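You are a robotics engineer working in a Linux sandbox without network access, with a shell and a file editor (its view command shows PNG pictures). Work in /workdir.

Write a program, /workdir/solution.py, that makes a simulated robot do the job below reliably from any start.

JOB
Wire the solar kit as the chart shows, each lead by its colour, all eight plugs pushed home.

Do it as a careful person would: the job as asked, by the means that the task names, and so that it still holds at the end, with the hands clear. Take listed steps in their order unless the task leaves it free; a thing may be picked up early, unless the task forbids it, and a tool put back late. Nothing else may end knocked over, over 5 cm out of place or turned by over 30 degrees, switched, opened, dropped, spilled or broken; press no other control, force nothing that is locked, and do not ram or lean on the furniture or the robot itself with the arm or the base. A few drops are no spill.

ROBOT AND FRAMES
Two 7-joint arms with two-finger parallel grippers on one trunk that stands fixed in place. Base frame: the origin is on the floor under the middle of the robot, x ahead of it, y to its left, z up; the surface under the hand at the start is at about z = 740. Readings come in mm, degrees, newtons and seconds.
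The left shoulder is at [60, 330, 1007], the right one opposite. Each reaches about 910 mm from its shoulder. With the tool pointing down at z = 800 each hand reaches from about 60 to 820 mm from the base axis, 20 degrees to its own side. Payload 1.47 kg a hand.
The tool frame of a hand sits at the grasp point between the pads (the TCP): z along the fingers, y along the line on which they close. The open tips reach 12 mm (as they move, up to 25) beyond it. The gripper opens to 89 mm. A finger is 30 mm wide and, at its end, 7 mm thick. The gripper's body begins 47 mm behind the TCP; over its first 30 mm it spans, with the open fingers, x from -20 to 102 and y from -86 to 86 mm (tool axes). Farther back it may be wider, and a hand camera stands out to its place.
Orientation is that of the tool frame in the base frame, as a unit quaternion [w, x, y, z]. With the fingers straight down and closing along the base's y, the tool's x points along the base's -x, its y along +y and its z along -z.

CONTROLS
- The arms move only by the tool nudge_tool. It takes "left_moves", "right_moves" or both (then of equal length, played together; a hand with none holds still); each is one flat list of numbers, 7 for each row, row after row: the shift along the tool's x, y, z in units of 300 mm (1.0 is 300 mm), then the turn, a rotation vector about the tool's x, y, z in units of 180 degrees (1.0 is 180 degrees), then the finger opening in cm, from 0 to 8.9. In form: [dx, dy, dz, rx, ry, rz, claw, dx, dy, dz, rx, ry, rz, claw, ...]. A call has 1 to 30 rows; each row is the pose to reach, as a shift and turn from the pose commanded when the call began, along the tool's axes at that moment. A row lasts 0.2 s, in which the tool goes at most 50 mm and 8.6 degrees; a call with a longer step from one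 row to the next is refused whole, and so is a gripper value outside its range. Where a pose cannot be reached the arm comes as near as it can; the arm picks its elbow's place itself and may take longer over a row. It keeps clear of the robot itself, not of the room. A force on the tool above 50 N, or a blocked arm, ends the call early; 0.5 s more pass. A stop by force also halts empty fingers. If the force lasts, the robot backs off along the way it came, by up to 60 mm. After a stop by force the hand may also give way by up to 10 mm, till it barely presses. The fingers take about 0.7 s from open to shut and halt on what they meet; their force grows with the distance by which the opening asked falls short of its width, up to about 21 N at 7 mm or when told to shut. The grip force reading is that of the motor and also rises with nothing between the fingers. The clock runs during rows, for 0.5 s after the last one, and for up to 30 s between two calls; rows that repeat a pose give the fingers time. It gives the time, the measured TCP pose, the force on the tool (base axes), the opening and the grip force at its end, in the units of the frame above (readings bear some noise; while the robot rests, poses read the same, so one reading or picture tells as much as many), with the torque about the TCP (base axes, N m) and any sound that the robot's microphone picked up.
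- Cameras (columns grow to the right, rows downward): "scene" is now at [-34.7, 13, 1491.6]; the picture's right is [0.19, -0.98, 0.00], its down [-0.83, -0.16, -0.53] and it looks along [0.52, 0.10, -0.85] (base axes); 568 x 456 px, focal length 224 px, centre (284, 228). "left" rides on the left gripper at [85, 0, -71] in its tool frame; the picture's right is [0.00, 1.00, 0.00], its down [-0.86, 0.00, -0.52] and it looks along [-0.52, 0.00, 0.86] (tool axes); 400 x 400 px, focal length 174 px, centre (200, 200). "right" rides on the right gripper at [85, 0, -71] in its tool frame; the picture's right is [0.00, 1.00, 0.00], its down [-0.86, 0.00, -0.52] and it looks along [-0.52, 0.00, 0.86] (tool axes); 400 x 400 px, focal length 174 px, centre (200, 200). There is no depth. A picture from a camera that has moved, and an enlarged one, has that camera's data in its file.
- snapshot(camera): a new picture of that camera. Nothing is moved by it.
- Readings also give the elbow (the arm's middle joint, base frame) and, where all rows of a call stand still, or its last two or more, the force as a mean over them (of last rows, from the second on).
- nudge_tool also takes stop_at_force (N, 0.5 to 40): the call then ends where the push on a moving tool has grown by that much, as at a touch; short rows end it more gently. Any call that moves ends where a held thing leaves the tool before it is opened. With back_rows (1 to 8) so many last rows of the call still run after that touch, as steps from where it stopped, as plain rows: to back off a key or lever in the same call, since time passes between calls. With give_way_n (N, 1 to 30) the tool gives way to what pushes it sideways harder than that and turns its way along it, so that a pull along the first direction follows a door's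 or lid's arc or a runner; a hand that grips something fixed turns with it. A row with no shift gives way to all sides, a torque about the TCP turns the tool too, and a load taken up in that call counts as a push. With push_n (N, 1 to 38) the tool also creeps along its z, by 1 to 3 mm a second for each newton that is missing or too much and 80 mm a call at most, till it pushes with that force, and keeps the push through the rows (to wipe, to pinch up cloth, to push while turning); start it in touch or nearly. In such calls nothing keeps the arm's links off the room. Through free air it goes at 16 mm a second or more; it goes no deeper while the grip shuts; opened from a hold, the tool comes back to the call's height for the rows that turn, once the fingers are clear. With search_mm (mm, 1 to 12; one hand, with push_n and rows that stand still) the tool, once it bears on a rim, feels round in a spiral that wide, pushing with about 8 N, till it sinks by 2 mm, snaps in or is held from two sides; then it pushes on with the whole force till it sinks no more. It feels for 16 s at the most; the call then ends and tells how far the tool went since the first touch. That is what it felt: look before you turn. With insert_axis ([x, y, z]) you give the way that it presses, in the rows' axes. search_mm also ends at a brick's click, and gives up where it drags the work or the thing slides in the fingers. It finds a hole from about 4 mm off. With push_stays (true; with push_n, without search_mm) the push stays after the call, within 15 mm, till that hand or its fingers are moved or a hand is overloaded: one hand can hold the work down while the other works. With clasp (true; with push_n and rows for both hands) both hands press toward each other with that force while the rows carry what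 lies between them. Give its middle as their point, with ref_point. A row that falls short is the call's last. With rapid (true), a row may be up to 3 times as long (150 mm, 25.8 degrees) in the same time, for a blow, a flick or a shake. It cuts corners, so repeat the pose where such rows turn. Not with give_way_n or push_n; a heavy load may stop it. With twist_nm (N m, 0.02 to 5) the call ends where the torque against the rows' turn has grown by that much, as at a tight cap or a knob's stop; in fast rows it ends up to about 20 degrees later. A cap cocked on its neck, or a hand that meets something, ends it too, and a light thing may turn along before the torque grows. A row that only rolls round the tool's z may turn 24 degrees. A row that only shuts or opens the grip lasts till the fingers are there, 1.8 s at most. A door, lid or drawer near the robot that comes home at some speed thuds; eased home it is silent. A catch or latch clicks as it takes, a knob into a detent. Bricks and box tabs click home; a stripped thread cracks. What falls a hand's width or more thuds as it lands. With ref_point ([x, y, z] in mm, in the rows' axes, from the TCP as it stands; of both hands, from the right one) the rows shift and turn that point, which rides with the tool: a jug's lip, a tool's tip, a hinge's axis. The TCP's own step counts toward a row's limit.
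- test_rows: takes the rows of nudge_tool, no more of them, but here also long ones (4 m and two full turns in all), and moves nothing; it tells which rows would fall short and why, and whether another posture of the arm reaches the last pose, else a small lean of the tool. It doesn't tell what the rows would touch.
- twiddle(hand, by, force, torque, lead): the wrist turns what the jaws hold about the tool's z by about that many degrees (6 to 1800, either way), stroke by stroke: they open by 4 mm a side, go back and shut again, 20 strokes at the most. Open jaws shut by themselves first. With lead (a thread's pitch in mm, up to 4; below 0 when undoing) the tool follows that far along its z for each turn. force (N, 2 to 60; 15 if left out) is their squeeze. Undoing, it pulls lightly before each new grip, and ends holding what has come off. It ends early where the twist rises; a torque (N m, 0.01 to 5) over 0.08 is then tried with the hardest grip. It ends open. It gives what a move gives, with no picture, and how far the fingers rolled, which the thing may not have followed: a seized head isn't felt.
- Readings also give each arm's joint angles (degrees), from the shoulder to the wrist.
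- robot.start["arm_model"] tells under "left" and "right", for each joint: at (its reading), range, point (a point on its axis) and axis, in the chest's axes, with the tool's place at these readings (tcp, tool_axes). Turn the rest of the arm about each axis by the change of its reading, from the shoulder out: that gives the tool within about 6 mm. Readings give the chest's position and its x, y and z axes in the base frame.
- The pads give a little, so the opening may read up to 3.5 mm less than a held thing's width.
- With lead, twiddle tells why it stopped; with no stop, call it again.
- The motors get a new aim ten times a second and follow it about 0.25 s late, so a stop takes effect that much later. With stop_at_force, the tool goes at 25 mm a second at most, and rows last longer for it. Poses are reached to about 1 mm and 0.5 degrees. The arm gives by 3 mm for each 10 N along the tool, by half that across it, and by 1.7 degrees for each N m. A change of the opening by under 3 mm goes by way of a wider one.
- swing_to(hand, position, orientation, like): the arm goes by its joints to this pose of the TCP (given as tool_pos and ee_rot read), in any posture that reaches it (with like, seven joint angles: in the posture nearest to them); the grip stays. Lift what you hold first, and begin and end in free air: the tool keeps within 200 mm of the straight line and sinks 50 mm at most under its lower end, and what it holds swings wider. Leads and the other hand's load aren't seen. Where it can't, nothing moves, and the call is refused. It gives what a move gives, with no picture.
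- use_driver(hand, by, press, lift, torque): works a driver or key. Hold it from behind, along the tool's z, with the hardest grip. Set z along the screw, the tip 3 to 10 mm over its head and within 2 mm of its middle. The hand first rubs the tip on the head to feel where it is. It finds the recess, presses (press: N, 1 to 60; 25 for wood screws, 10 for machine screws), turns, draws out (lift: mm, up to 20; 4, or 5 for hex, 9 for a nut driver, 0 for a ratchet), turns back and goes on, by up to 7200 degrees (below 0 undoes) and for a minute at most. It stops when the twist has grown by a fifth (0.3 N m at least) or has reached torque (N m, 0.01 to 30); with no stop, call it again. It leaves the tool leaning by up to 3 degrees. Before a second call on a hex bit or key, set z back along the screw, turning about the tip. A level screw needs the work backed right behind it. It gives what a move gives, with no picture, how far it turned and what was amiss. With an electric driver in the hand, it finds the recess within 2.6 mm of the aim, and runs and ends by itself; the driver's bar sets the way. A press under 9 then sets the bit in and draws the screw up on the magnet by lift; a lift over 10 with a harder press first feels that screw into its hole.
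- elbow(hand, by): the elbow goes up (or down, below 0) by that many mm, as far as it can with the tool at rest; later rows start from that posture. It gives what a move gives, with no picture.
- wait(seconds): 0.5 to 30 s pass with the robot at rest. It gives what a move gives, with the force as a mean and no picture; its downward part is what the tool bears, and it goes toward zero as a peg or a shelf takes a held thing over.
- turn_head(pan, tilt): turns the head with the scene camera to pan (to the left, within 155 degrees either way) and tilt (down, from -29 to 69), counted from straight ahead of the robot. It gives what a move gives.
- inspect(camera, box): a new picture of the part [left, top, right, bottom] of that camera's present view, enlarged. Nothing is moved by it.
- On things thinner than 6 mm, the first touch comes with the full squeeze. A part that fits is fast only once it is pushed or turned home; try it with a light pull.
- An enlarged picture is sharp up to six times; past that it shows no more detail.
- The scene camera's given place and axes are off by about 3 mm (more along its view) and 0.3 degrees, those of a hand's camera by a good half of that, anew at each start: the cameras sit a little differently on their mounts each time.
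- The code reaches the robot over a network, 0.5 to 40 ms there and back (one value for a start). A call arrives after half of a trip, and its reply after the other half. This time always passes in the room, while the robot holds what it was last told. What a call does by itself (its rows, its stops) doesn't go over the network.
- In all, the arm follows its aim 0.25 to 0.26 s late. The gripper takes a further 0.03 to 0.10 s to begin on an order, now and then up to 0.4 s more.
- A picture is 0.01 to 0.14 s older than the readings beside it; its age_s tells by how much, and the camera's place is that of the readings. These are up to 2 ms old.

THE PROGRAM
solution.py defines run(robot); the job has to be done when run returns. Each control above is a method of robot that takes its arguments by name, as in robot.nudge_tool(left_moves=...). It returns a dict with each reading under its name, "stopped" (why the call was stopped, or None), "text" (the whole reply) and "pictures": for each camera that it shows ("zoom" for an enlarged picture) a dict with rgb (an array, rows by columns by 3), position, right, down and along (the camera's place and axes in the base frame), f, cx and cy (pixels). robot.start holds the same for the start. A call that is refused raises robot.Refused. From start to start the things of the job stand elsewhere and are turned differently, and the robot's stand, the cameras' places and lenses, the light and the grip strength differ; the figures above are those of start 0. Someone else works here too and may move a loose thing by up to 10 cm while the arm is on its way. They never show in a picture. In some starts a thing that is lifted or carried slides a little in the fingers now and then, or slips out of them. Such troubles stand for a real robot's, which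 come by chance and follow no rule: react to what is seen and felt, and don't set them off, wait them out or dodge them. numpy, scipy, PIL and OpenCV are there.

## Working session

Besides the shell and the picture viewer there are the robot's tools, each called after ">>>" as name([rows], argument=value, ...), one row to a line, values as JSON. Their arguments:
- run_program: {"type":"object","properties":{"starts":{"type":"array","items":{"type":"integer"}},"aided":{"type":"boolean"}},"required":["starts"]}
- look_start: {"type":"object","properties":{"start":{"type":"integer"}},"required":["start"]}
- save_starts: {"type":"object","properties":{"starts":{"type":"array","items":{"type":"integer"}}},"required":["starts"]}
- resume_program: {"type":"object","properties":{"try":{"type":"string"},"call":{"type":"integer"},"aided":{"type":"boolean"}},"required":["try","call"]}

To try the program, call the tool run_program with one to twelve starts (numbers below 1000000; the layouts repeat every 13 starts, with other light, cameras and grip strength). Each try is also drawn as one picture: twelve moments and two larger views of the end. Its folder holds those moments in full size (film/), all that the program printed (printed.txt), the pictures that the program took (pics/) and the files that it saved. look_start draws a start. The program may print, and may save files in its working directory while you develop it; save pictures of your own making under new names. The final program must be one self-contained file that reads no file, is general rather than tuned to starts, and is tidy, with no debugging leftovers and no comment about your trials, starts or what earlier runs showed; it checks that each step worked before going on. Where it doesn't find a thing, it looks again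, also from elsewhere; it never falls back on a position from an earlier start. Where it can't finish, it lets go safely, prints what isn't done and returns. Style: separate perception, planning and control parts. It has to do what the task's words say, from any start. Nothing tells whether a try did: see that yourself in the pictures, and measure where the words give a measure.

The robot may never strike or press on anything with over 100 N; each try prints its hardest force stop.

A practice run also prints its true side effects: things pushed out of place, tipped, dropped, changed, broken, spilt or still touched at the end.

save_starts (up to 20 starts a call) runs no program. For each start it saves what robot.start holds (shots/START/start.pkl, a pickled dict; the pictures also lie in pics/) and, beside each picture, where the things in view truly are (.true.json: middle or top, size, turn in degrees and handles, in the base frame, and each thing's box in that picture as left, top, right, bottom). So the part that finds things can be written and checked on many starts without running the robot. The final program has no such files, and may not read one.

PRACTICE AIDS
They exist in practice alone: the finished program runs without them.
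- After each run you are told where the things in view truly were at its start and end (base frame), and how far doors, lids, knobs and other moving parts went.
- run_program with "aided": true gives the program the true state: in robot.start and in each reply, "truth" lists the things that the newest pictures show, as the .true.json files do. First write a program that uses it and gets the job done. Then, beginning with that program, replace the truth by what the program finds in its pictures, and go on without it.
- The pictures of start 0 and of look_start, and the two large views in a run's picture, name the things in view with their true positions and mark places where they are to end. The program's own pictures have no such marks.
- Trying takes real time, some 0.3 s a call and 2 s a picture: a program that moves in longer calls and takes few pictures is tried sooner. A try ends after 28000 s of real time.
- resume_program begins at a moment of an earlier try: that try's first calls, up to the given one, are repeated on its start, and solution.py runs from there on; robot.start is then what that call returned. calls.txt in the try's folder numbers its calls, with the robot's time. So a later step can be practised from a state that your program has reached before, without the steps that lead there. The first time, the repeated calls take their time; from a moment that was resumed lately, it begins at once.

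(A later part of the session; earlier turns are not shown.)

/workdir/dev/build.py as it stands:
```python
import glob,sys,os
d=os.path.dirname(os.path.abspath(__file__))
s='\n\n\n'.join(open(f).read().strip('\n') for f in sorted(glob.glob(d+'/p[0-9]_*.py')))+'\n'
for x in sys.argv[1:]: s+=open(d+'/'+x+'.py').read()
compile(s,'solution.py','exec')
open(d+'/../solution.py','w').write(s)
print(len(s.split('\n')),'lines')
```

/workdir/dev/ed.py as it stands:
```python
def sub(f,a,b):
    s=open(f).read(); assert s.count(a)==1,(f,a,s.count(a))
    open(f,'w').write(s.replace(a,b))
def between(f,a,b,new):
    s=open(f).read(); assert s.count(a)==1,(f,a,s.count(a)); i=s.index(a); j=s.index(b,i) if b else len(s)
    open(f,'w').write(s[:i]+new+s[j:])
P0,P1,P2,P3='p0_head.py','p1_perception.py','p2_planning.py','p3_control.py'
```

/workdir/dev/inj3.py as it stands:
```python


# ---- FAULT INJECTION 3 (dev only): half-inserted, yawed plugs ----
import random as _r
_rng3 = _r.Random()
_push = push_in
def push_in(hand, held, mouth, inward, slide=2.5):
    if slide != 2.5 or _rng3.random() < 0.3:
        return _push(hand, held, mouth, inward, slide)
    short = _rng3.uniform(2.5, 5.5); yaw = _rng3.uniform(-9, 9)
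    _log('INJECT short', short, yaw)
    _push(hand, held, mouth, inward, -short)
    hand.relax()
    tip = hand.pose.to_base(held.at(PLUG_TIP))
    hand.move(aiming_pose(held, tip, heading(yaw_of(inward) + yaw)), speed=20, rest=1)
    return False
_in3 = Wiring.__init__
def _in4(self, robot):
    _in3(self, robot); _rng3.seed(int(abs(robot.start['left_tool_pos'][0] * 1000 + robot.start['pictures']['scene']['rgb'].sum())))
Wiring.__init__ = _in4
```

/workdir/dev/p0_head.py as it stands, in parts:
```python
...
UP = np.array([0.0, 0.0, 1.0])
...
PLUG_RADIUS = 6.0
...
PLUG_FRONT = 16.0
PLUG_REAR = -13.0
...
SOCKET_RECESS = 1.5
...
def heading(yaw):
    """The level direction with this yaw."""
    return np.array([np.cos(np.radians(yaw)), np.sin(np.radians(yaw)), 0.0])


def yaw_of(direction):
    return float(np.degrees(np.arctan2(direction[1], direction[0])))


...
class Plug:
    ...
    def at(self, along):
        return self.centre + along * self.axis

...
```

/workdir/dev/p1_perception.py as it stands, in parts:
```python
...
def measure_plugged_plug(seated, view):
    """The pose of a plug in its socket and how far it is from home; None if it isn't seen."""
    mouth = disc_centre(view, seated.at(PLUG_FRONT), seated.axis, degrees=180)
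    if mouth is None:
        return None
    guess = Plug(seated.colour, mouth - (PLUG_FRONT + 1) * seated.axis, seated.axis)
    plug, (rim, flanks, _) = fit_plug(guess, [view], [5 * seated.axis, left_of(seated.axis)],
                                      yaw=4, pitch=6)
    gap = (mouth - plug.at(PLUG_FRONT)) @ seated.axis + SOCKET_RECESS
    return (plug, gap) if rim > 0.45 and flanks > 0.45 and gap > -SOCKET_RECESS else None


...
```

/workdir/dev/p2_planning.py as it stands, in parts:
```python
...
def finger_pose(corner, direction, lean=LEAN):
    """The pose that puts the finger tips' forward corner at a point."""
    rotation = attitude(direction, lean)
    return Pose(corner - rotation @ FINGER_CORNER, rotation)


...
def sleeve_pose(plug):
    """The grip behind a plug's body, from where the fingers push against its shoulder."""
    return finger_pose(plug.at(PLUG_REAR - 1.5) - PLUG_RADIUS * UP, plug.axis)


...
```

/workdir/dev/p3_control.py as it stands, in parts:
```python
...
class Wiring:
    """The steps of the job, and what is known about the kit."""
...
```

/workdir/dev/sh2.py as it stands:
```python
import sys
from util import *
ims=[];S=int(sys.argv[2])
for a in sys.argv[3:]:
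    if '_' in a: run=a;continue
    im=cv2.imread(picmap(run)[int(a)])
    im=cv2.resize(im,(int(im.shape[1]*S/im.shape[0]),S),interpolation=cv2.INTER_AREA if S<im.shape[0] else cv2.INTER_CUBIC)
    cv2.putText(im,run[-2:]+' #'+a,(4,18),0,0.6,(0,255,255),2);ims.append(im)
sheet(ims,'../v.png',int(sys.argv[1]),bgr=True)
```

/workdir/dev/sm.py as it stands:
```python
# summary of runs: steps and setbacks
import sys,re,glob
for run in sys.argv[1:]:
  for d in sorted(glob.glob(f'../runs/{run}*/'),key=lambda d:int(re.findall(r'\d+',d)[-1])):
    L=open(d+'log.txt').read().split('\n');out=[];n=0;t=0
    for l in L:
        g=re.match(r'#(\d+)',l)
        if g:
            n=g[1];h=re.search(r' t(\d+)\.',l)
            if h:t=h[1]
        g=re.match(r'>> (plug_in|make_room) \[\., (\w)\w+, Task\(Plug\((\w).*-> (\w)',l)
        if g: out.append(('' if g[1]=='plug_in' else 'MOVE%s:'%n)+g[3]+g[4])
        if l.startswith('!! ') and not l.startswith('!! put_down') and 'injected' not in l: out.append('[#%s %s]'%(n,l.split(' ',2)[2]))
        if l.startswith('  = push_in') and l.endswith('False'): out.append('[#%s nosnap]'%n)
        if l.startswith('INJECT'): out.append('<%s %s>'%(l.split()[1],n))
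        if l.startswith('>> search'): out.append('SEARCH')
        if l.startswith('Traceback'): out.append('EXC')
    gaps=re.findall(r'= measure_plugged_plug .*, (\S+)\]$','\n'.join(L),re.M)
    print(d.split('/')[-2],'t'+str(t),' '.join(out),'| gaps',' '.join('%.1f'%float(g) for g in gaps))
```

>>> run_program(starts=[26,27,34,38,30,35])

```text
start 26: the program ran to its end; ended at 530 s after 438 calls; force stops 0; side effects: none; picture: runs/019_start26/film.png
truly, at the start (base frame, mm): red lead middle [266.0, 344.0, 742.0]; red plug middle [397.0, 364.0, 746.0], turned -103.0 degrees; red plug middle [374.0, 267.0, 746.0], turned -103.0 degrees; white lead middle [345.0, 41.0, 742.0]; white plug middle [427.0, 60.0, 746.0], turned -66.0 degrees; white plug middle [468.0, -32.0, 746.0], turned -66.0 degrees; blue lead middle [247.0, 101.0, 742.0]; blue plug middle [379.0, 109.0, 746.0], turned -109.0 degrees; blue plug middle [347.0, 15.0, 746.0], turned -109.0 degrees; orange lead middle [304.0, -126.0, 742.0]; orange plug middle [432.0, -156.0, 746.0], turned -125.0 degrees; orange plug middle [375.0, -238.0, 746.0], turned -125.0 degrees
truly, at the end (base frame, mm): red lead middle [407.0, 241.0, 760.0]; red plug middle [524.0, 330.0, 782.0], turned -89.0 degrees; red plug middle [524.0, 160.0, 782.0], turned -89.0 degrees; white lead middle [429.0, -8.0, 761.0]; white plug middle [524.0, 110.0, 782.0], turned -89.0 degrees; white plug middle [524.0, -160.0, 781.0], turned -89.0 degrees; blue lead middle [425.0, -85.0, 763.0]; blue plug middle [524.0, 60.0, 782.0], turned -90.0 degrees; blue plug middle [524.0, -230.0, 782.0], turned -90.0 degrees; orange lead middle [406.0, -51.0, 757.0]; orange plug middle [524.0, 10.0,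 782.0], turned -90.0 degrees; orange plug middle [524.0, -90.0, 782.0], turned -91.0 degrees; lantern cell middle [333.0, -530.0, 769.0], turned -90.0 degrees; lantern cell middle [333.0, -575.0, 769.0], turned -90.0 degrees; lamp tower middle [463.0, -540.0, 760.0], turned -90.0 degrees; lantern cell middle [333.0, -620.0, 769.0], turned -90.0 degrees
Setback: injected drop.
All eight plugs are home.
clock 529.8

start 27: the program ran to its end; ended at 873 s after 720 calls; force stops 0; side effects: none; picture: runs/019_start27/film.png
truly, at the start (base frame, mm): red lead middle [418.0, 349.0, 743.0]; red plug middle [519.0, 438.0, 746.0], turned -69.0 degrees; red plug middle [547.0, 347.0, 746.0], turned -70.0 degrees; white lead middle [466.0, 269.0, 743.0]; white plug middle [598.0, 280.0, 746.0], turned -108.0 degrees; white plug middle [568.0, 184.0, 746.0], turned -108.0 degrees; blue lead middle [452.0, -17.0, 742.0]; blue plug middle [576.0, 28.0, 746.0], turned -92.0 degrees; blue plug middle [572.0, -72.0, 746.0], turned -92.0 degrees; orange lead middle [378.0, -79.0, 743.0]; orange plug middle [498.0, -22.0, 746.0], turned -87.0 degrees; orange plug middle [503.0, -122.0, 746.0], turned -87.0 degrees
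truly, at the end (base frame, mm): red lead middle [508.0, 304.0, 760.0]; red plug middle [623.0, 380.0, 782.0], turned -90.0 degrees; red plug middle [623.0, 209.0, 782.0], turned -86.0 degrees; white lead middle [533.0, 14.0, 764.0]; white plug middle [624.0, 160.0, 783.0], turned -89.0 degrees; white plug middle [624.0, -110.0, 782.0], turned -91.0 degrees; blue lead middle [528.0, -43.0, 758.0]; blue plug middle [624.0, 110.0, 782.0], turned -89.0 degrees; blue plug middle [624.0, -180.0, 781.0], turned -89.0 degrees; orange lead middle [506.0, -1.0, 755.0]; orange plug middle [624.0, 60.0, 782.0], turned -89.0 degrees; orange plug middle [624.0, -40.0, 782.0], turned -90.0 degrees; lantern cell middle [433.0, -480.0, 769.0], turned -90.0 degrees; lantern cell middle [433.0, -525.0, 769.0], turned -90.0 degrees; lantern cell middle [433.0, -570.0, 769.0], turned -90.0 degrees; lamp tower middle [563.0, -490.0, 760.0], turned -90.0 degrees
Setback: the orange plug missed socket A.
Setback: the right hand stopped: out of reach.
Setback: injected drop.
Setback: injected drop.
Setback: there is no room for the hand at the red plug.
Setback: there is no room for the hand at the white plug.
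All eight plugs are home.
clock 873.4

start 34: the program ran to its end; ended at 567 s after 461 calls; force stops 0; side effects: none; picture: runs/019_start34/film.png
truly, at the start (base frame, mm): red lead middle [261.0, 261.0, 743.0]; red plug middle [388.0, 315.0, 746.0], turned -88.0 degrees; red plug middle [378.0, 217.0, 746.0], turned -89.0 degrees; white lead middle [348.0, 70.0, 742.0]; white plug middle [430.0, 175.0, 746.0], turned -60.0 degrees; white plug middle [479.0, 87.0, 746.0], turned -60.0 degrees; blue lead middle [274.0, 145.0, 744.0]; blue plug middle [405.0, 124.0, 746.0], turned -120.0 degrees; blue plug middle [353.0, 39.0, 746.0], turned -122.0 degrees; orange lead middle [263.0, -132.0, 742.0]; orange plug middle [378.0, -66.0, 746.0], turned -82.0 degrees; orange plug middle [391.0, -165.0, 746.0], turned -82.0 degrees
truly, at the end (base frame, mm): red lead middle [454.0, 186.0, 773.0]; red plug middle [523.0, 330.0, 781.0], turned -89.0 degrees; red plug middle [524.0, 160.0, 781.0], turned 84.0 degrees; white lead middle [420.0, -27.0, 764.0]; white plug middle [524.0, 110.0, 782.0], turned -90.0 degrees; white plug middle [524.0, -160.0, 782.0], turned -89.0 degrees; blue lead middle [447.0, -60.0, 760.0]; blue plug middle [523.0, 61.0, 782.0], turned -93.0 degrees; blue plug middle [524.0, -230.0, 782.0], turned -91.0 degrees; orange lead middle [404.0, -43.0, 759.0]; orange plug middle [524.0, 10.0, 782.0], turned -90.0 degrees; orange plug middle [524.0, -90.0, 782.0], turned -90.0 degrees; lantern cell middle [333.0, -530.0, 769.0], turned -90.0 degrees; lantern cell middle [333.0, -575.0, 769.0], turned -90.0 degrees; lamp tower middle [463.0, -540.0, 760.0], turned -90.0 degrees; lantern cell middle [333.0, -620.0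, 769.0], turned -90.0 degrees
Setback: the blue plug has slid in the fingers.
Setback: injected drop.
All eight plugs are home.
clock 567.3

start 38: the program ran to its end; ended at 673 s after 583 calls; force stops 0; side effects: none; picture: runs/019_start38/film.png
truly, at the start (base frame, mm): red lead middle [275.0, 306.0, 743.0]; red plug middle [407.0, 311.0, 746.0], turned -110.0 degrees; red plug middle [373.0, 217.0, 746.0], turned -110.0 degrees; white lead middle [375.0, 194.0, 742.0]; white plug middle [503.0, 226.0, 746.0], turned -98.0 degrees; white plug middle [489.0, 127.0, 746.0], turned -98.0 degrees; blue lead middle [329.0, -105.0, 743.0]; blue plug middle [400.0, 1.0, 746.0], turned -61.0 degrees; blue plug middle [466.0, -80.0, 746.0], turned -60.0 degrees; orange lead middle [311.0, -138.0, 743.0]; orange plug middle [442.0, -135.0, 746.0], turned -110.0 degrees; orange plug middle [409.0, -229.0, 746.0], turned -110.0 degrees
truly, at the end (base frame, mm): red lead middle [407.0, 242.0, 759.0]; red plug middle [524.0, 330.0, 782.0], turned -90.0 degrees; red plug middle [524.0, 161.0, 782.0], turned -91.0 degrees; white lead middle [421.0, -26.0, 758.0]; white plug middle [524.0, 110.0, 782.0], turned -90.0 degrees; white plug middle [524.0, -159.0, 781.0], turned -91.0 degrees; blue lead middle [447.0, -66.0, 767.0]; blue plug middle [524.0, 60.0, 782.0], turned -89.0 degrees; blue plug middle [524.0, -230.0, 781.0], turned -90.0 degrees; orange lead middle [434.0, -70.0, 761.0]; orange plug middle [524.0, 10.0, 781.0], turned -88.0 degrees; orange plug middle [524.0, -90.0, 782.0], turned -89.0 degrees; lantern cell middle [333.0, -530.0, 769.0], turned -90.0 degrees; lantern cell middle [333.0, -575.0, 769.0], turned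 -90.0 degrees; lamp tower middle [463.0, -540.0, 760.0], turned -90.0 degrees; lantern cell middle [333.0, -620.0, 769.0], turned -90.0 degrees
Setback: injected drop.
Setback: injected drop.
Setback: injected drop.
All eight plugs are home.
clock 673.2

start 30: the program ran to its end; ended at 531 s after 450 calls; force stops 0; side effects: none; picture: runs/019_start30/film.png
truly, at the start (base frame, mm): red lead middle [316.0, 223.0, 742.0]; red plug middle [453.0, 228.0, 746.0], turned -110.0 degrees; red plug middle [404.0, 122.0, 746.0], turned -111.0 degrees; white lead middle [363.0, 114.0, 743.0]; white plug middle [488.0, 160.0, 746.0], turned -93.0 degrees; white plug middle [484.0, 60.0, 746.0], turned -91.0 degrees; blue lead middle [275.0, 4.0, 743.0]; blue plug middle [339.0, 119.0, 746.0], turned -46.0 degrees; blue plug middle [401.0, 43.0, 746.0], turned -52.0 degrees; orange lead middle [331.0, -176.0, 742.0]; orange plug middle [450.0, -119.0, 746.0], turned -87.0 degrees; orange plug middle [456.0, -219.0, 746.0], turned -87.0 degrees
truly, at the end (base frame, mm): red lead middle [407.0, 243.0, 760.0]; red plug middle [524.0, 330.0, 782.0], turned -90.0 degrees; red plug middle [524.0, 160.0, 782.0], turned -90.0 degrees; white lead middle [424.0, -38.0, 761.0]; white plug middle [524.0, 110.0, 782.0], turned -89.0 degrees; white plug middle [523.0, -160.0, 781.0], turned -89.0 degrees; blue lead middle [426.0, -79.0, 763.0]; blue plug middle [524.0, 60.0, 782.0], turned -90.0 degrees; blue plug middle [524.0, -230.0, 782.0], turned -90.0 degrees; orange lead middle [405.0, -43.0, 757.0]; orange plug middle [524.0, 10.0, 782.0], turned -90.0 degrees; orange plug middle [524.0, -90.0, 782.0], turned -90.0 degrees; lantern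 cell middle [333.0, -530.0, 769.0], turned -90.0 degrees; lantern cell middle [333.0, -575.0, 769.0], turned -90.0 degrees; lamp tower middle [463.0, -540.0, 760.0], turned -90.0 degrees; lantern cell middle [333.0, -620.0, 769.0], turned -90.0 degrees
All eight plugs are home.
clock 531.1

start 35: the program ran to its end; ended at 695 s after 583 calls; force stops 0; side effects: none; picture: runs/019_start35/film.png
truly, at the start (base frame, mm): red lead middle [314.0, 326.0, 742.0]; red plug middle [426.0, 397.0, 746.0], turned -80.0 degrees; red plug middle [444.0, 298.0, 746.0], turned -80.0 degrees; white lead middle [337.0, 201.0, 742.0]; white plug middle [464.0, 239.0, 746.0], turned -95.0 degrees; white plug middle [454.0, 140.0, 746.0], turned -95.0 degrees; blue lead middle [367.0, 30.0, 742.0]; blue plug middle [492.0, 75.0, 746.0], turned -92.0 degrees; blue plug middle [488.0, -25.0, 746.0], turned -92.0 degrees; orange lead middle [281.0, -275.0, 742.0]; orange plug middle [367.0, -174.0, 746.0], turned -63.0 degrees; orange plug middle [413.0, -264.0, 746.0], turned -63.0 degrees
truly, at the end (base frame, mm): red lead middle [407.0, 242.0, 760.0]; red plug middle [524.0, 330.0, 782.0], turned -90.0 degrees; red plug middle [524.0, 160.0, 782.0], turned -90.0 degrees; white lead middle [420.0, -21.0, 765.0]; white plug middle [524.0, 110.0, 782.0], turned -90.0 degrees; white plug middle [524.0, -160.0, 782.0], turned -89.0 degrees; blue lead middle [426.0, -85.0, 759.0]; blue plug middle [523.0, 59.0, 782.0], turned -88.0 degrees; blue plug middle [524.0, -230.0, 782.0], turned -90.0 degrees; orange lead middle [404.0, -34.0, 759.0]; orange plug middle [524.0, 10.0, 782.0], turned -89.0 degrees; orange plug middle [524.0, -90.0,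 782.0], turned -90.0 degrees; lantern cell middle [333.0, -530.0, 769.0], turned -90.0 degrees; lantern cell middle [333.0, -575.0, 769.0], turned -90.0 degrees; lamp tower middle [463.0, -540.0, 760.0], turned -90.0 degrees; lantern cell middle [333.0, -620.0, 769.0], turned -90.0 degrees
Setback: the plug wouldn't go home in socket B.
Setback: the white plug missed socket 1.
Setback: the white plug has slid in the fingers.
Setback: the white plug has slid in the fingers.
All eight plugs are home.
clock 694.8
```

```bash
cd /workdir/dev; python sm.py 019; n=$(grep -n "wouldn't go home" ../runs/019_start35/log.txt | head -1 | cut -d: -f1); sed -n "$((n-110)),$((n))p" ../runs/019_start35/log.txt | grep -v "fit_plug\|test" | sed 's/ J \[[^]]*\]//; s/Plug//g; s/  */ /g' | cut -c1-170; grep -n "secure\|inspect left" ../runs/019_start34/log.txt | tail -22 | head -12
```

```text
019_start26 t528 o3 oA <weak 78> w1 <drop 111> w1 wB b2 bC <weak 243> rS rP <weak 320> [#363 nosnap] [#383 nosnap] [#410 nosnap] [#431 nosnap] | gaps 0.1 -0.1 0.0 -0.4 -0.4 -0.3 -0.2 -0.0 0.1 0.6 -0.2 -0.2
019_start27 t872 o3 <weak 38> [#57 nosnap] oA <slide 97> [#116 nosnap] [#122 the orange plug missed socket A] oA wB [#173 the right hand stopped: out of reach] bC <drop 191> rS <drop 210> rP bC b2 <weak 299> [#319 nosnap] wB MOVE390:w1 MOVE407:rS MOVE423:rS MOVE438:w1 MOVE455:rS MOVE470:w1 rS [#490 there is no room for the hand at the red plug] MOVE495:rS MOVE510:rS w1 [#529 there is no room for the hand at the white plug] MOVE534:w1 w1 <weak 559> [#579 nosnap] rS [#660 nosnap] [#688 nosnap] [#713 nosnap] | gaps 3.4 -0.3 4.8 -0.0 3.0 -0.5 0.3 0.9 0.6 -0.4 -0.1 -0.0 -0.1 -0.2 -0.0 -0.3 -0.0
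019_start30 t530 o3 oA <slide 77> bC <weak 114> [#131 nosnap] w1 <slide 171> wB <weak 210> b2 rS rP [#363 nosnap] [#380 nosnap] [#401 nosnap] [#421 nosnap] [#441 nosnap] | gaps 3.7 -0.3 0.1 0.2 0.0 -0.1 -0.1 -0.4 -0.3 -0.3 -0.3 -0.3 0.2 1.1 -0.3
019_start34 t566 o3 oA <weak 79> bC <slide 119> [#123 the blue plug has slid in the fingers] b2 <drop 142> rP MOVE188:b2 bC b2 <slide 248> rS w1 SEARCH MOVE351:wB wB [#420 nosnap] [#442 nosnap] | gaps 0.5 0.7 0.3 0.2 -0.4 0.0 -0.3 -0.3 0.3 -0.3
019_start35 t693 b2 bC o3 oA wB <weak 197> [#216 nosnap] [#258 nosnap] [#270 the plug wouldn't go home in socket B] [#270 the plug wouldn't go home in socket B] w1 <slide 285> [#298 nosnap] [#304 the white plug missed socket 1] w1 <slide 323> [#327 the white plug has slid in the fingers] w1 <slide 342> [#346 the white plug has slid in the fingers] w1 <weak 361> [#379 nosnap] wB rS rP [#549 nosnap] [#571 nosnap] | gaps 4.5 1.7 1.9 3.6 -0.4 0.2 0.2 -0.4 -0.1 -0.1 -0.4 -0.3 -0.3 0.2 -0.3
019_start38 t672 rP <drop 39> rS rP <slide 89> b2 <weak 126> [#146 nosnap] bC <drop 190> bC <slide 206> o3 <weak 241> [#259 nosnap] oA <drop 301> MOVE308:oA oA MOVE361:wB wB MOVE415:w1 w1 [#486 nosnap] [#507 nosnap] [#533 nosnap] [#555 nosnap] [#576 nosnap] | gaps 4.3 -0.1 1.9 0.2 0.1 -0.2 -0.1 -0.5 -0.4 -0.2 0.1 0.1 -0.2 0.1 0.4 0.2 0.1
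#188 nudge r t233.2 n6 [ 481.3 -213.9 863. ] F [ 0. -0.5 0.1] w 21.7 0.0 
#189 inspect right
 = triangulate_socket [[., .], [ 538. -163.2 778.2], [ 1. -0. 0.]] -> [ 537.7 -162.6 785.2]
#190 nudge r t235.7 n10 [434.4 82.3 831.8] F [-0.6 0.6 0.4] w 21.7 0.1 
#191 inspect right
 = measure_lying_plug [(white [459.2 137.6 746. ] yaw -7.5 pitch 0.0), [.]] -> (white [457.9 138.1 745.7] yaw -6.3 pitch 1.0)
#192 nudge r t237.9 n6 [445.9 139.2 788.1] F [-0.1 -0.9 0.6] w 21.7 0.2 
#193 inspect right
 = measure_lying_plug [(white [459.2 137.6 746. ] yaw -7.5 pitch 0.0), [., .]] -> (white [454.2 137. 749. ] yaw -5.5 pitch 0.3)
#194 nudge r t240.0 n1 [443.8 137.7 770.5] F [ 0.7 -0.6 0.3] w 21.7 0.1 
#195 nudge r t240.9 n2 [445.5 138.7 770.3] F [-0.3 0.4 -0.3] w 21.7 0.0 
#196 nudge r t241.8 n2 [444.1 138.6 769.1] F [-0.3 -0.2 0.7] w 21.7 0.0 
#197 nudge r t243.1 n2 [444.1 138.6 769.1] F [-0.4 0.7 -0.5] w 12.1 21.1 
INJECT weak
#198 nudge r t244.0 n2 [444.1 138.6 769.1] F [ 0.1 0.7 -0.2] w 12.1 9.4 
#199 nudge r t260.2 n20 [ 482.5 -161.5 812.4] F [ 0.5 0.6 -0.6] w 12.1 9.2 
#200 inspect right
 = measure_held_plug [(white [ 492.6 -162.1 792.3] yaw 0.0 pitch 0.0), .] -> (white [ 492.5 -164.1 791.9] yaw -0.4 pitch 0.4)
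#201 nudge r t261.7 n4 [ 502.1 -160.2 805.1] F [ 0.4 0.2 -0.4] w 12.1 8.7 
#202 nudge r t262.6 n2 [ 499.8 -159. 806.2] F [0.5 0.1 0.3] w 12.1 9.2 
#203 nudge r t263.5 n2 [ 501.1 -159.9 806.1] F [ 0.4 0. -0.3] w 12.1 9.4 
#204 nudge r t264.4 n2 [ 502.9 -159.9 805. ] F [ 0.3 -0.3 -1.4] w 12.1 8.4 
#205 nudge r t265.3 n2 [ 504.6 -159.4 806. ] F [-0.9 0.7 -1.6] w 12.1 8.8 
#206 nudge r t266.2 n2 [ 505.2 -159.6 805.9] F [-1. 2.1 -0.3] w 12.1 9.2 
#207 nudge r t267.1 n2 [ 506.5 -159.9 806.1] F [-3.5 0.9 0. ] w 12.1 8.3 
#208 nudge r t268.0 n2 [ 507.2 -159.6 805.7] F [-4.1 0.3 -0.1] w 12.1 8.8 
#209 nudge r t269.0 n2 [ 508.3 -159.8 805.4] F [-5.3 1.8 0.8] w 12.1 8.6 
#210 nudge r t269.9 n2 [ 508.5 -159.6 805.5] F [-5.8 0.5 -0.6] w 12.1 8.7 
#211 nudge r t270.8 n2 [ 509.2 -160. 805.7] F [-6.8 1.7 -0.5] w 12.1 9.3 
#212 nudge r t271.7 n2 [ 509.8 -159.7 805.7] F [-8.5 0. -0.4] w 12.1 9.3 
#213 nudge r t272.6 n2 [ 511.8 -159.7 806.5] F [-8.6 1.1 -0.1] w 12.1 9.5 
#214 nudge r t273.5 n2 [ 512.8 -160.1 806.8] F [-7.7 1.4 0.4] w 12.1 9.4 
#215 nudge r t274.4 n2 [ 514.5 -160. 805.9] F [-8.1 0.9 -0.4] w 12.1 9.6 
#216 nudge r t275.3 n2 [ 516.2 -160.1 806.5] F [-8.6 1.8 0.1] w 12.1 9.6 
 = push_in [right, (white [-4. -2.6 22.5] yaw -179.5 pitch 15.3), [ 537.7 -162.6 785.2], [ 1. -0. 0.]] -> False
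#217 nudge r t276.4 n3 [ 516.3 -160.1 806.4] F [-1.1 1.8 -0.6] w 12.1 8.9 
#218 nudge r t277.6 n3 [ 516.4 -159.6 806.1] F [-3.6 -1. 2.1] w 12.1 9.3 
#219 nudge r t278.7 n3 [ 516. -160.8 806.5] F [1.6 3.8 0.2] w 12.1 8.9 
#220 nudge r t279.8 n3 [ 516.2 -160.1 805.6] F [-2.7 -0.3 1.7] w 12.1 8.9 
 = pin_is_caught [right, [ 1. -0. 0.]] -> True
#221 nudge r t280.9 n2 [ 516.2 -160.1 805.6] F [-0.2 -0.7 -0.1] w 22.1 0.0 
>> secure [., right, Socket(B [ 538. -163.2 778.2] {'right': array([ 537.7, -162.6, 785.2])})]
#222 nudge r t282.4 n5 [ 483.2 -164.1 838.1] F [ 0.3 0.3 -0.1] w 22.3 0.0 
#223 inspect right
 = measure_plugged_plug [(white [ 521.7 -162.5 785.2] yaw -0.0 pitch 0.0), .] -> [(white [ 518.8 -162.8 786.8] yaw 1.3 pitch -6.1), 4.530]
#224 nudge r t283.2 n1 [ 484.9 -162. 821.6] F [ 0.2 -0.3 -0.4] w 22.3 0.0 
#225 nudge r t284.6 n1 [ 481. -160.2 804.6] F [0. 0.6 1. ] w 22.3 0.1 
#226 nudge r t285.5 n2 [ 483.5 -160.7 802.7] F [-0.3 0.2 -0.4] w 22.3 0.0 
#227 nudge r t286.4 n2 [ 483.3 -160.6 802.7] F [-0.1 -0.4 0.3] w 22.3 0.0 
#228 nudge r t287.3 n2 [ 483.4 -161.6 802.4] F [0.1 0. 0.3] w 22.3 0.0 
#229 nudge r t288.4 n2 [ 483.3 -161.5 802.5] F [-1.1 1. 0.6] w 3.3 18.7 
#230 nudge r t289.3 n2 [ 481.5 -159.6 796.5] F [-1.5 -0.6 1.6] w 3.3 19.1 
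#231 nudge r t290.2 n2 [ 481.9 -159.6 794.6] F [-4.4 0.2 1.9] w 3.3 18.6 
#232 nudge r t291.1 n2 [ 482.1 -160. 794.8] F [-5.9 0. 0.3] w 3.3 18.2 
#233 nudge r t292.1 n2 [ 482.7 -160.4 795.6] F [-7.2 0.7 0.5] w 3.3 19.0 
#234 nudge r t293.0 n2 [ 482.8 -160.4 796.1] F [-11.4 -0.3 -0.6] w 3.3 18.7 
#235 nudge r t293.9 n2 [ 482.9 -160. 795.9] F [-12.6 -0.3 0.9] w 3.3 18.2 
#236 nudge r t294.8 n2 [ 483.2 -160. 795.9] F [-15.6 -0.8 0.4] w 3.3 19.5 
#237 nudge r t295.7 n2 [ 483.7 -160.2 797.3] F [-16.5 -0.4 -0.6] w 3.3 18.5 
#238 nudge r t296.6 n2 [ 486.8 -161. 799.4] F [-14.7 0.9 -0.4] w 3.5 18.4 ['heard: snap']
#239 nudge r t297.5 n2 [ 486.9 -160.7 799. ] F [-17.3 0.6 1.7] w 3.2 18.9 
 = push_in [right, (white [-29.7 -2. 24.9] yaw 179.9 pitch 22.2), [ 539.2 -162.2 784.3], [ 1. -0. 0.]] -> True
#240 nudge r t298.8 n4 [ 486.8 -160.5 798.9] F [-4.4 0.7 2.8] w 3.2 19.1 
#241 nudge r t301.2 n2 [ 486.1 -159.8 799.6] F [1. 0.2 0.5] w 22.1 0.0 
#242 nudge r t302.7 n5 [ 483.8 -159.3 837.5] F [ 0. -0.5 0.9] w 22.1 0.0 
#243 inspect right
 = measure_plugged_plug [(white [ 521.7 -162.5 785.2] yaw -0.0 pitch 0.0), .] -> [(white [ 521.6 -162.5 786.2] yaw 0.9 pitch -2.8), 1.673]
#244 nudge r t303.5 n1 [ 488.4 -158.8 819.9] F [-0.4 -0.1 0.1] w 22.1 0.1 
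#245 nudge r t304.7 n1 [ 485.7 -160.7 803.3] F [0. 0. 0.1] w 22.1 0.1 
#246 nudge r t305.6 n2 [ 484.9 -160.7 802. ] F [ 0.1 -0.8 0.4] w 22.1 0.0 
#247 nudge r t306.5 n2 [ 484.8 -160.7 800.8] F [-0.3 -0.1 0. ] w 22.1 0.1 
#248 nudge r t307.4 n2 [ 486. -160.4 799.9] F [ 0.4 -0.4 -0.5] w 22.1 0.0 
#249 nudge r t308.8 n2 [ 485.7 -160.1 800.3] F [-0.6 0.8 0.3] w 3.1 18.5 
#250 nudge r t309.5 n1 [ 485.2 -159.2 797.4] F [-4.4 -0.7 3.6] w 3.1 18.4 
#251 nudge r t310.4 n2 [ 485.2 -159.2 797.5] F [-4.5 0. 2.2] w 3.1 18.9 
#252 nudge r t311.3 n2 [ 485.5 -159.2 797.7] F [-8.1 -0.4 2.8] w 3.1 18.8 
#253 nudge r t312.2 n2 [ 485.6 -159. 797.7] F [-8.8 -1.3 3.1] w 4.0 18.5 
#254 nudge r t313.1 n2 [ 485.9 -159.2 797.4] F [-11.8 -0.9 4.6] w 4.0 18.5 
#255 nudge r t314.0 n2 [ 486.3 -159.6 797.7] F [-14.2 0.4 3.1] w 4.0 18.8 
#256 nudge r t314.9 n2 [ 486.7 -159.6 797.6] F [-16.3 0.4 4.6] w 4.0 18.5 
#257 nudge r t315.9 n2 [ 487.6 -159.6 797.7] F [-16.5 0.7 4.4] w 4.0 18.4 
#258 nudge r t316.8 n2 [ 488. -159.4 797.6] F [-21.5 0.4 4.3] w 4.0 18.9 
 = push_in [right, (white [-30.5 -2.9 23.6] yaw -180.0 pitch 19.0), [ 539.2 -162.1 785. ], [ 1. -0. 0.]] -> False
#259 nudge r t318.3 n5 [ 487.4 -159.3 797.6] F [-4.9 0.2 3.9] w 4.0 18.4 
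#260 nudge r t320.6 n2 [ 485.4 -159.7 798.6] F [-0.8 -0.1 0.2] w 22.3 0.0 
#261 nudge r t322.1 n5 [ 481.1 -162.8 837.4] F [ 0.3 1.1 -0.6] w 22.3 0.0 
#262 inspect right
 = measure_plugged_plug [(white [ 521.7 -162.5 785.2] yaw -0.0 pitch 0.0), .] -> [(white [ 521.3 -162.7 785.9] yaw 0.6 pitch -2.1), 1.901]
#263 nudge r t323.2 n2 [ 506. -162.2 819.9] F [0.6 0. 0.1] w 22.3 0.1 
#264 nudge r t324.4 n1 [ 505.3 -159.6 801.7] F [ 0.3 -0.2 0.4] w 22.3 0.1 
#265 nudge r t325.3 n2 [ 506.1 -160.2 800.2] F [ 0.6 -0.3 0.1] w 22.3 0.2 
#266 nudge r t326.2 n2 [ 505.1 -160.5 799.2] F [-0.7 -0.9 0.1] w 22.3 0.1 
#267 nudge r t327.1 n2 [ 505.1 -160. 798.7] F [0.1 0.2 0.9] w 22.3 0.0 
#268 nudge r t328.2 n2 [ 504.8 -160.1 798.8] F [-0.1 -0.1 -0.3] w 12.0 21.0 
>> put_down [., right, Pose([ 427.7 -132.3 769.1])]
#269 nudge r t330.4 n8 [ 427.6 -134. 784.6] F [0. 0. 0.3] w 12.0 20.8 ['heard: pop']
#270 nudge r t331.4 n1 [ 428.6 -133.8 771.5] F [-0.1 1. 0.3] w 12.0 20.6 
!! secure the plug wouldn't go home in socket B
439:#276 inspect left
445:#278 inspect left
458:#284 inspect left
493:#312 inspect left
499:#314 inspect left
513:#321 inspect left
547:#349 inspect left
553:#353 inspect left
628:>> secure [., left, Socket(PANEL [539.  330.5 778.8] {'left': array([537.9, 331.1, 778.5])})]
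630:#406 inspect left
651:#424 inspect left
654:>> secure [., left, Socket(SOLAR [538.3 160.5 778.4] {'left': array([538.3, 161.3, 778.3])})]
```

View /workdir/runs/019_start34/film.png

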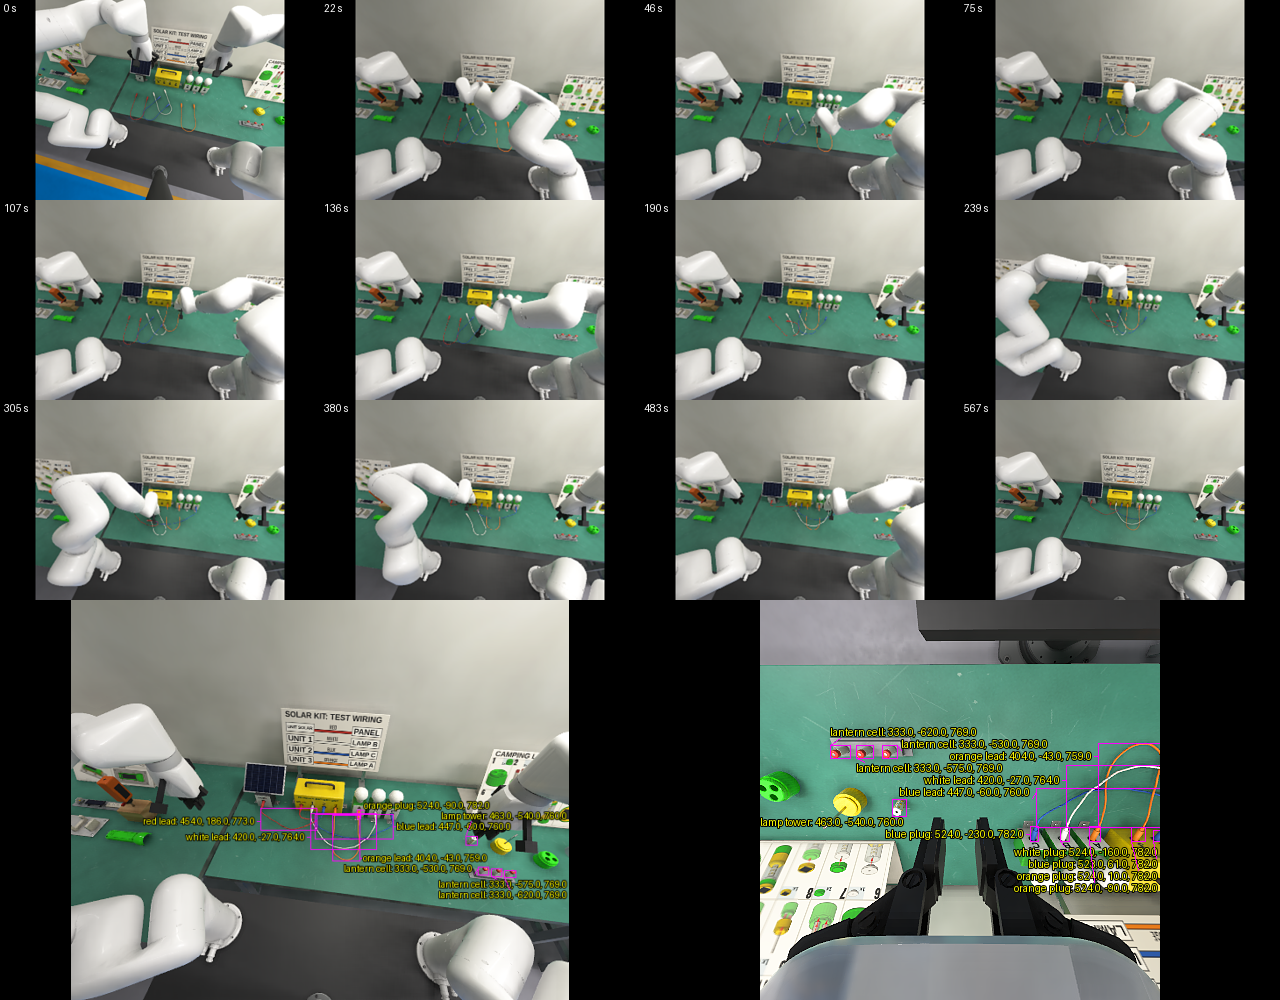

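```bash
cd /workdir/dev; cat > e5.py <<'E'
from ed import *
sub(P1,'''    """The pose of a plug in its socket and how far it is from home; None if it isn't seen."""''',
'''    """A plug in its socket, taken as level, and how far it is from home; None if it isn't seen."""''')
sub(P1,'''    gap = (mouth - plug.at(PLUG_FRONT)) @ seated.axis + SOCKET_RECESS
    return (plug, gap) if rim > 0.45 and flanks > 0.45 and gap > -SOCKET_RECESS else None
''','''    front, axis = plug.at(PLUG_FRONT), heading(yaw_of(plug.axis))
    gap = (mouth - front) @ seated.axis + SOCKET_RECESS
    if rim < 0.45 or flanks < 0.45 or gap < -SOCKET_RECESS:
        return None
    return Plug(plug.colour, front - PLUG_FRONT * axis, axis), gap
''')
sub(P2,"    return finger_pose(plug.at(PLUG_REAR - 1.5) - PLUG_RADIUS * UP, plug.axis)","    return finger_pose(plug.at(PLUG_REAR - 0.5) - (PLUG_RADIUS + 5) * UP, plug.axis)")
E
python e5.py
cat > inj4.py <<'E'


# ---- forced re-push at the final check (dev only) ----
_sec4 = Wiring.secure
def _sec5(self, hand, socket):
    global GOOD_GAP
    GOOD_GAP = -9 if all(s.filled for s in self.kit.sockets) and socket.label in ('B', 'SOLAR', '1', 'C') else 0.5
    return _sec4(self, hand, socket)
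Wiring.secure = _sec5
E
sed -i 's/short = _rng3.uniform(2.5, 5.5)/short = _rng3.uniform(2.5, 4.5)/' inj3.py
python build.py dbg inj3 inj4; python sh2.py 3 500 019_start34 406 424 429 >/dev/null && echo ok; grep -n "^#42[5-9] inspect" ../runs/019_start34/log.txt
```

```text
1722 lines
656:#426 inspect leftTraceback (most recent call last):
  File "/workdir/dev/sh2.py", line 6, in <module>
    im=cv2.imread(picmap(run)[int(a)])
                  ~~~~~~~~~~~^^^^^^^^
KeyError: 429
```

>>> run_program(starts=[35,34,635967,29])

```text
start 35: the program ran to its end; ended at 962 s after 829 calls; force stops 0; side effects: none; picture: runs/020_start35/film.png
truly, at the start (base frame, mm): red lead middle [314.0, 326.0, 742.0]; red plug middle [426.0, 397.0, 746.0], turned -80.0 degrees; red plug middle [444.0, 298.0, 746.0], turned -80.0 degrees; white lead middle [337.0, 201.0, 742.0]; white plug middle [464.0, 239.0, 746.0], turned -95.0 degrees; white plug middle [454.0, 140.0, 746.0], turned -95.0 degrees; blue lead middle [367.0, 30.0, 742.0]; blue plug middle [492.0, 75.0, 746.0], turned -92.0 degrees; blue plug middle [488.0, -25.0, 746.0], turned -92.0 degrees; orange lead middle [281.0, -275.0, 742.0]; orange plug middle [367.0, -174.0, 746.0], turned -63.0 degrees; orange plug middle [413.0, -264.0, 746.0], turned -63.0 degrees
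truly, at the end (base frame, mm): red lead middle [407.0, 243.0, 760.0]; red plug middle [524.0, 330.0, 782.0], turned -90.0 degrees; red plug middle [523.0, 160.0, 782.0], turned -88.0 degrees; white lead middle [420.0, -24.0, 763.0]; white plug middle [523.0, 109.0, 783.0], turned -88.0 degrees; white plug middle [524.0, -160.0, 782.0], turned -90.0 degrees; blue lead middle [426.0, -86.0, 759.0]; blue plug middle [523.0, 59.0, 782.0], turned -87.0 degrees; blue plug middle [524.0, -230.0, 782.0], turned -88.0 degrees; orange lead middle [406.0, -27.0, 757.0]; orange plug middle [524.0, 10.0, 782.0], turned -90.0 degrees; orange plug middle [523.0, -91.0, 782.0], turned -87.0 degrees; lantern cell middle [333.0, -530.0, 769.0], turned -90.0 degrees; lantern cell middle [333.0, -575.0, 769.0], turned -90.0 degrees; lamp tower middle [463.0, -540.0, 760.0], turned -90.0 degrees; lantern cell middle [333.0, -620.0, 769.0], turned -90.0 degrees
Setback: the plug in socket A isn't seen clearly.
Setback: the right hand stopped: the force on the tool changed by as much as was asked.
Setback: the left hand stopped: the force on the tool changed by as much as was asked.
Setback: the left hand stopped: the force on the tool changed by as much as was asked.
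Setback: the orange plug missed socket A.
Setback: the orange plug missed socket A.
Setback: the orange plug missed socket A.
All eight plugs are home.
clock 961.5

start 34: the program ran to its end; ended at 649 s after 547 calls; force stops 0; side effects: none; picture: runs/020_start34/film.png
truly, at the start (base frame, mm): red lead middle [261.0, 261.0, 743.0]; red plug middle [388.0, 315.0, 746.0], turned -88.0 degrees; red plug middle [378.0, 217.0, 746.0], turned -89.0 degrees; white lead middle [348.0, 70.0, 742.0]; white plug middle [430.0, 175.0, 746.0], turned -60.0 degrees; white plug middle [479.0, 87.0, 746.0], turned -60.0 degrees; blue lead middle [274.0, 145.0, 744.0]; blue plug middle [405.0, 124.0, 746.0], turned -120.0 degrees; blue plug middle [353.0, 39.0, 746.0], turned -122.0 degrees; orange lead middle [263.0, -132.0, 742.0]; orange plug middle [378.0, -66.0, 746.0], turned -82.0 degrees; orange plug middle [391.0, -165.0, 746.0], turned -82.0 degrees
truly, at the end (base frame, mm): red lead middle [439.0, 196.0, 761.0]; red plug middle [523.0, 329.0, 782.0], turned -88.0 degrees; red plug middle [523.0, 160.0, 781.0], turned -89.0 degrees; white lead middle [421.0, -22.0, 760.0]; white plug middle [524.0, 110.0, 781.0], turned -92.0 degrees; white plug middle [524.0, -160.0, 782.0], turned -89.0 degrees; blue lead middle [459.0, -50.0, 770.0]; blue plug middle [523.0, 61.0, 782.0], turned -92.0 degrees; blue plug middle [523.0, -230.0, 781.0], turned -91.0 degrees; orange lead middle [406.0, -38.0, 755.0]; orange plug middle [524.0, 10.0, 782.0], turned -90.0 degrees; orange plug middle [524.0, -90.0, 782.0], turned -90.0 degrees; lantern cell middle [333.0, -530.0, 769.0], turned -90.0 degrees; lantern cell middle [333.0, -575.0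, 769.0], turned -90.0 degrees; lamp tower middle [463.0, -540.0, 760.0], turned -90.0 degrees; lantern cell middle [333.0, -620.0, 769.0], turned -90.0 degrees
Setback: the fingers closed to 2.6 mm.
Setback: the red plug has slid in the fingers.
Setback: the fingers closed to 0.3 mm.
All eight plugs are home.
clock 648.6

start 635967: the program ran to its end; ended at 611 s after 543 calls; force stops 0; side effects: none; picture: runs/020_start635967/film.png
truly, at the start (base frame, mm): red lead middle [456.0, 180.0, 742.0]; red plug middle [572.0, 245.0, 746.0], turned -83.0 degrees; red plug middle [584.0, 145.0, 746.0], turned -83.0 degrees; white lead middle [450.0, 58.0, 742.0]; white plug middle [581.0, 77.0, 746.0], turned -104.0 degrees; white plug middle [557.0, -20.0, 746.0], turned -104.0 degrees; blue lead middle [451.0, -10.0, 743.0]; blue plug middle [577.0, 30.0, 746.0], turned -94.0 degrees; blue plug middle [570.0, -69.0, 746.0], turned -94.0 degrees; orange lead middle [372.0, -130.0, 742.0]; orange plug middle [504.0, -119.0, 746.0], turned -108.0 degrees; orange plug middle [474.0, -215.0, 746.0], turned -108.0 degrees
truly, at the end (base frame, mm): red lead middle [507.0, 245.0, 759.0]; red plug middle [623.0, 329.0, 782.0], turned -88.0 degrees; red plug middle [623.0, 159.0, 781.0], turned -87.0 degrees; white lead middle [520.0, -25.0, 759.0]; white plug middle [623.0, 109.0, 782.0], turned -87.0 degrees; white plug middle [624.0, -160.0, 782.0], turned -91.0 degrees; blue lead middle [525.0, -87.0, 761.0]; blue plug middle [623.0, 59.0, 782.0], turned -88.0 degrees; blue plug middle [624.0, -230.0, 782.0], turned -90.0 degrees; orange lead middle [505.0, -48.0, 759.0]; orange plug middle [624.0, 11.0, 782.0], turned -91.0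 degrees; orange plug middle [624.0, -90.0, 782.0], turned -90.0 degrees; lantern cell middle [433.0, -530.0, 769.0], turned -90.0 degrees; lantern cell middle [433.0, -575.0, 769.0], turned -90.0 degrees; lantern cell middle [433.0, -620.0, 769.0], turned -90.0 degrees; lamp tower middle [563.0, -540.0, 760.0], turned -90.0 degrees
All eight plugs are home.
clock 610.9

start 29: the program ran to its end; ended at 603 s after 516 calls; force stops 0; side effects: none; picture: runs/020_start29/film.png
truly, at the start (base frame, mm): red lead middle [283.0, 289.0, 742.0]; red plug middle [387.0, 371.0, 746.0], turned -74.0 degrees; red plug middle [415.0, 275.0, 746.0], turned -74.0 degrees; white lead middle [283.0, 37.0, 743.0]; white plug middle [413.0, 69.0, 746.0], turned -91.0 degrees; white plug middle [395.0, -31.0, 746.0], turned -97.0 degrees; blue lead middle [283.0, 50.0, 744.0]; blue plug middle [404.0, 117.0, 746.0], turned -83.0 degrees; blue plug middle [402.0, 22.0, 746.0], turned -82.0 degrees; orange lead middle [279.0, -291.0, 742.0]; orange plug middle [349.0, -178.0, 746.0], turned -54.0 degrees; orange plug middle [408.0, -260.0, 746.0], turned -54.0 degrees
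truly, at the end (base frame, mm): red lead middle [407.0, 243.0, 759.0]; red plug middle [524.0, 330.0, 782.0], turned -89.0 degrees; red plug middle [524.0, 160.0, 782.0], turned -90.0 degrees; white lead middle [421.0, -25.0, 759.0]; white plug middle [524.0, 110.0, 782.0], turned -90.0 degrees; white plug middle [524.0, -160.0, 782.0], turned -90.0 degrees; blue lead middle [426.0, -87.0, 760.0]; blue plug middle [523.0, 60.0, 783.0], turned -89.0 degrees; blue plug middle [524.0, -230.0, 782.0], turned -91.0 degrees; orange lead middle [404.0, -33.0, 761.0]; orange plug middle [523.0, 10.0, 783.0], turned -91.0 degrees; orange plug middle [524.0, -90.0, 782.0], turned -90.0 degrees; lantern cell middle [333.0, -530.0, 769.0], turned -90.0 degrees; lantern cell middle [333.0, -575.0, 769.0], turned -90.0 degrees; lamp tower middle [463.0, -540.0, 760.0], turned -90.0 degrees; lantern cell middle [333.0, -620.0, 769.0], turned -90.0 degrees
All eight plugs are home.
clock 603.5
```

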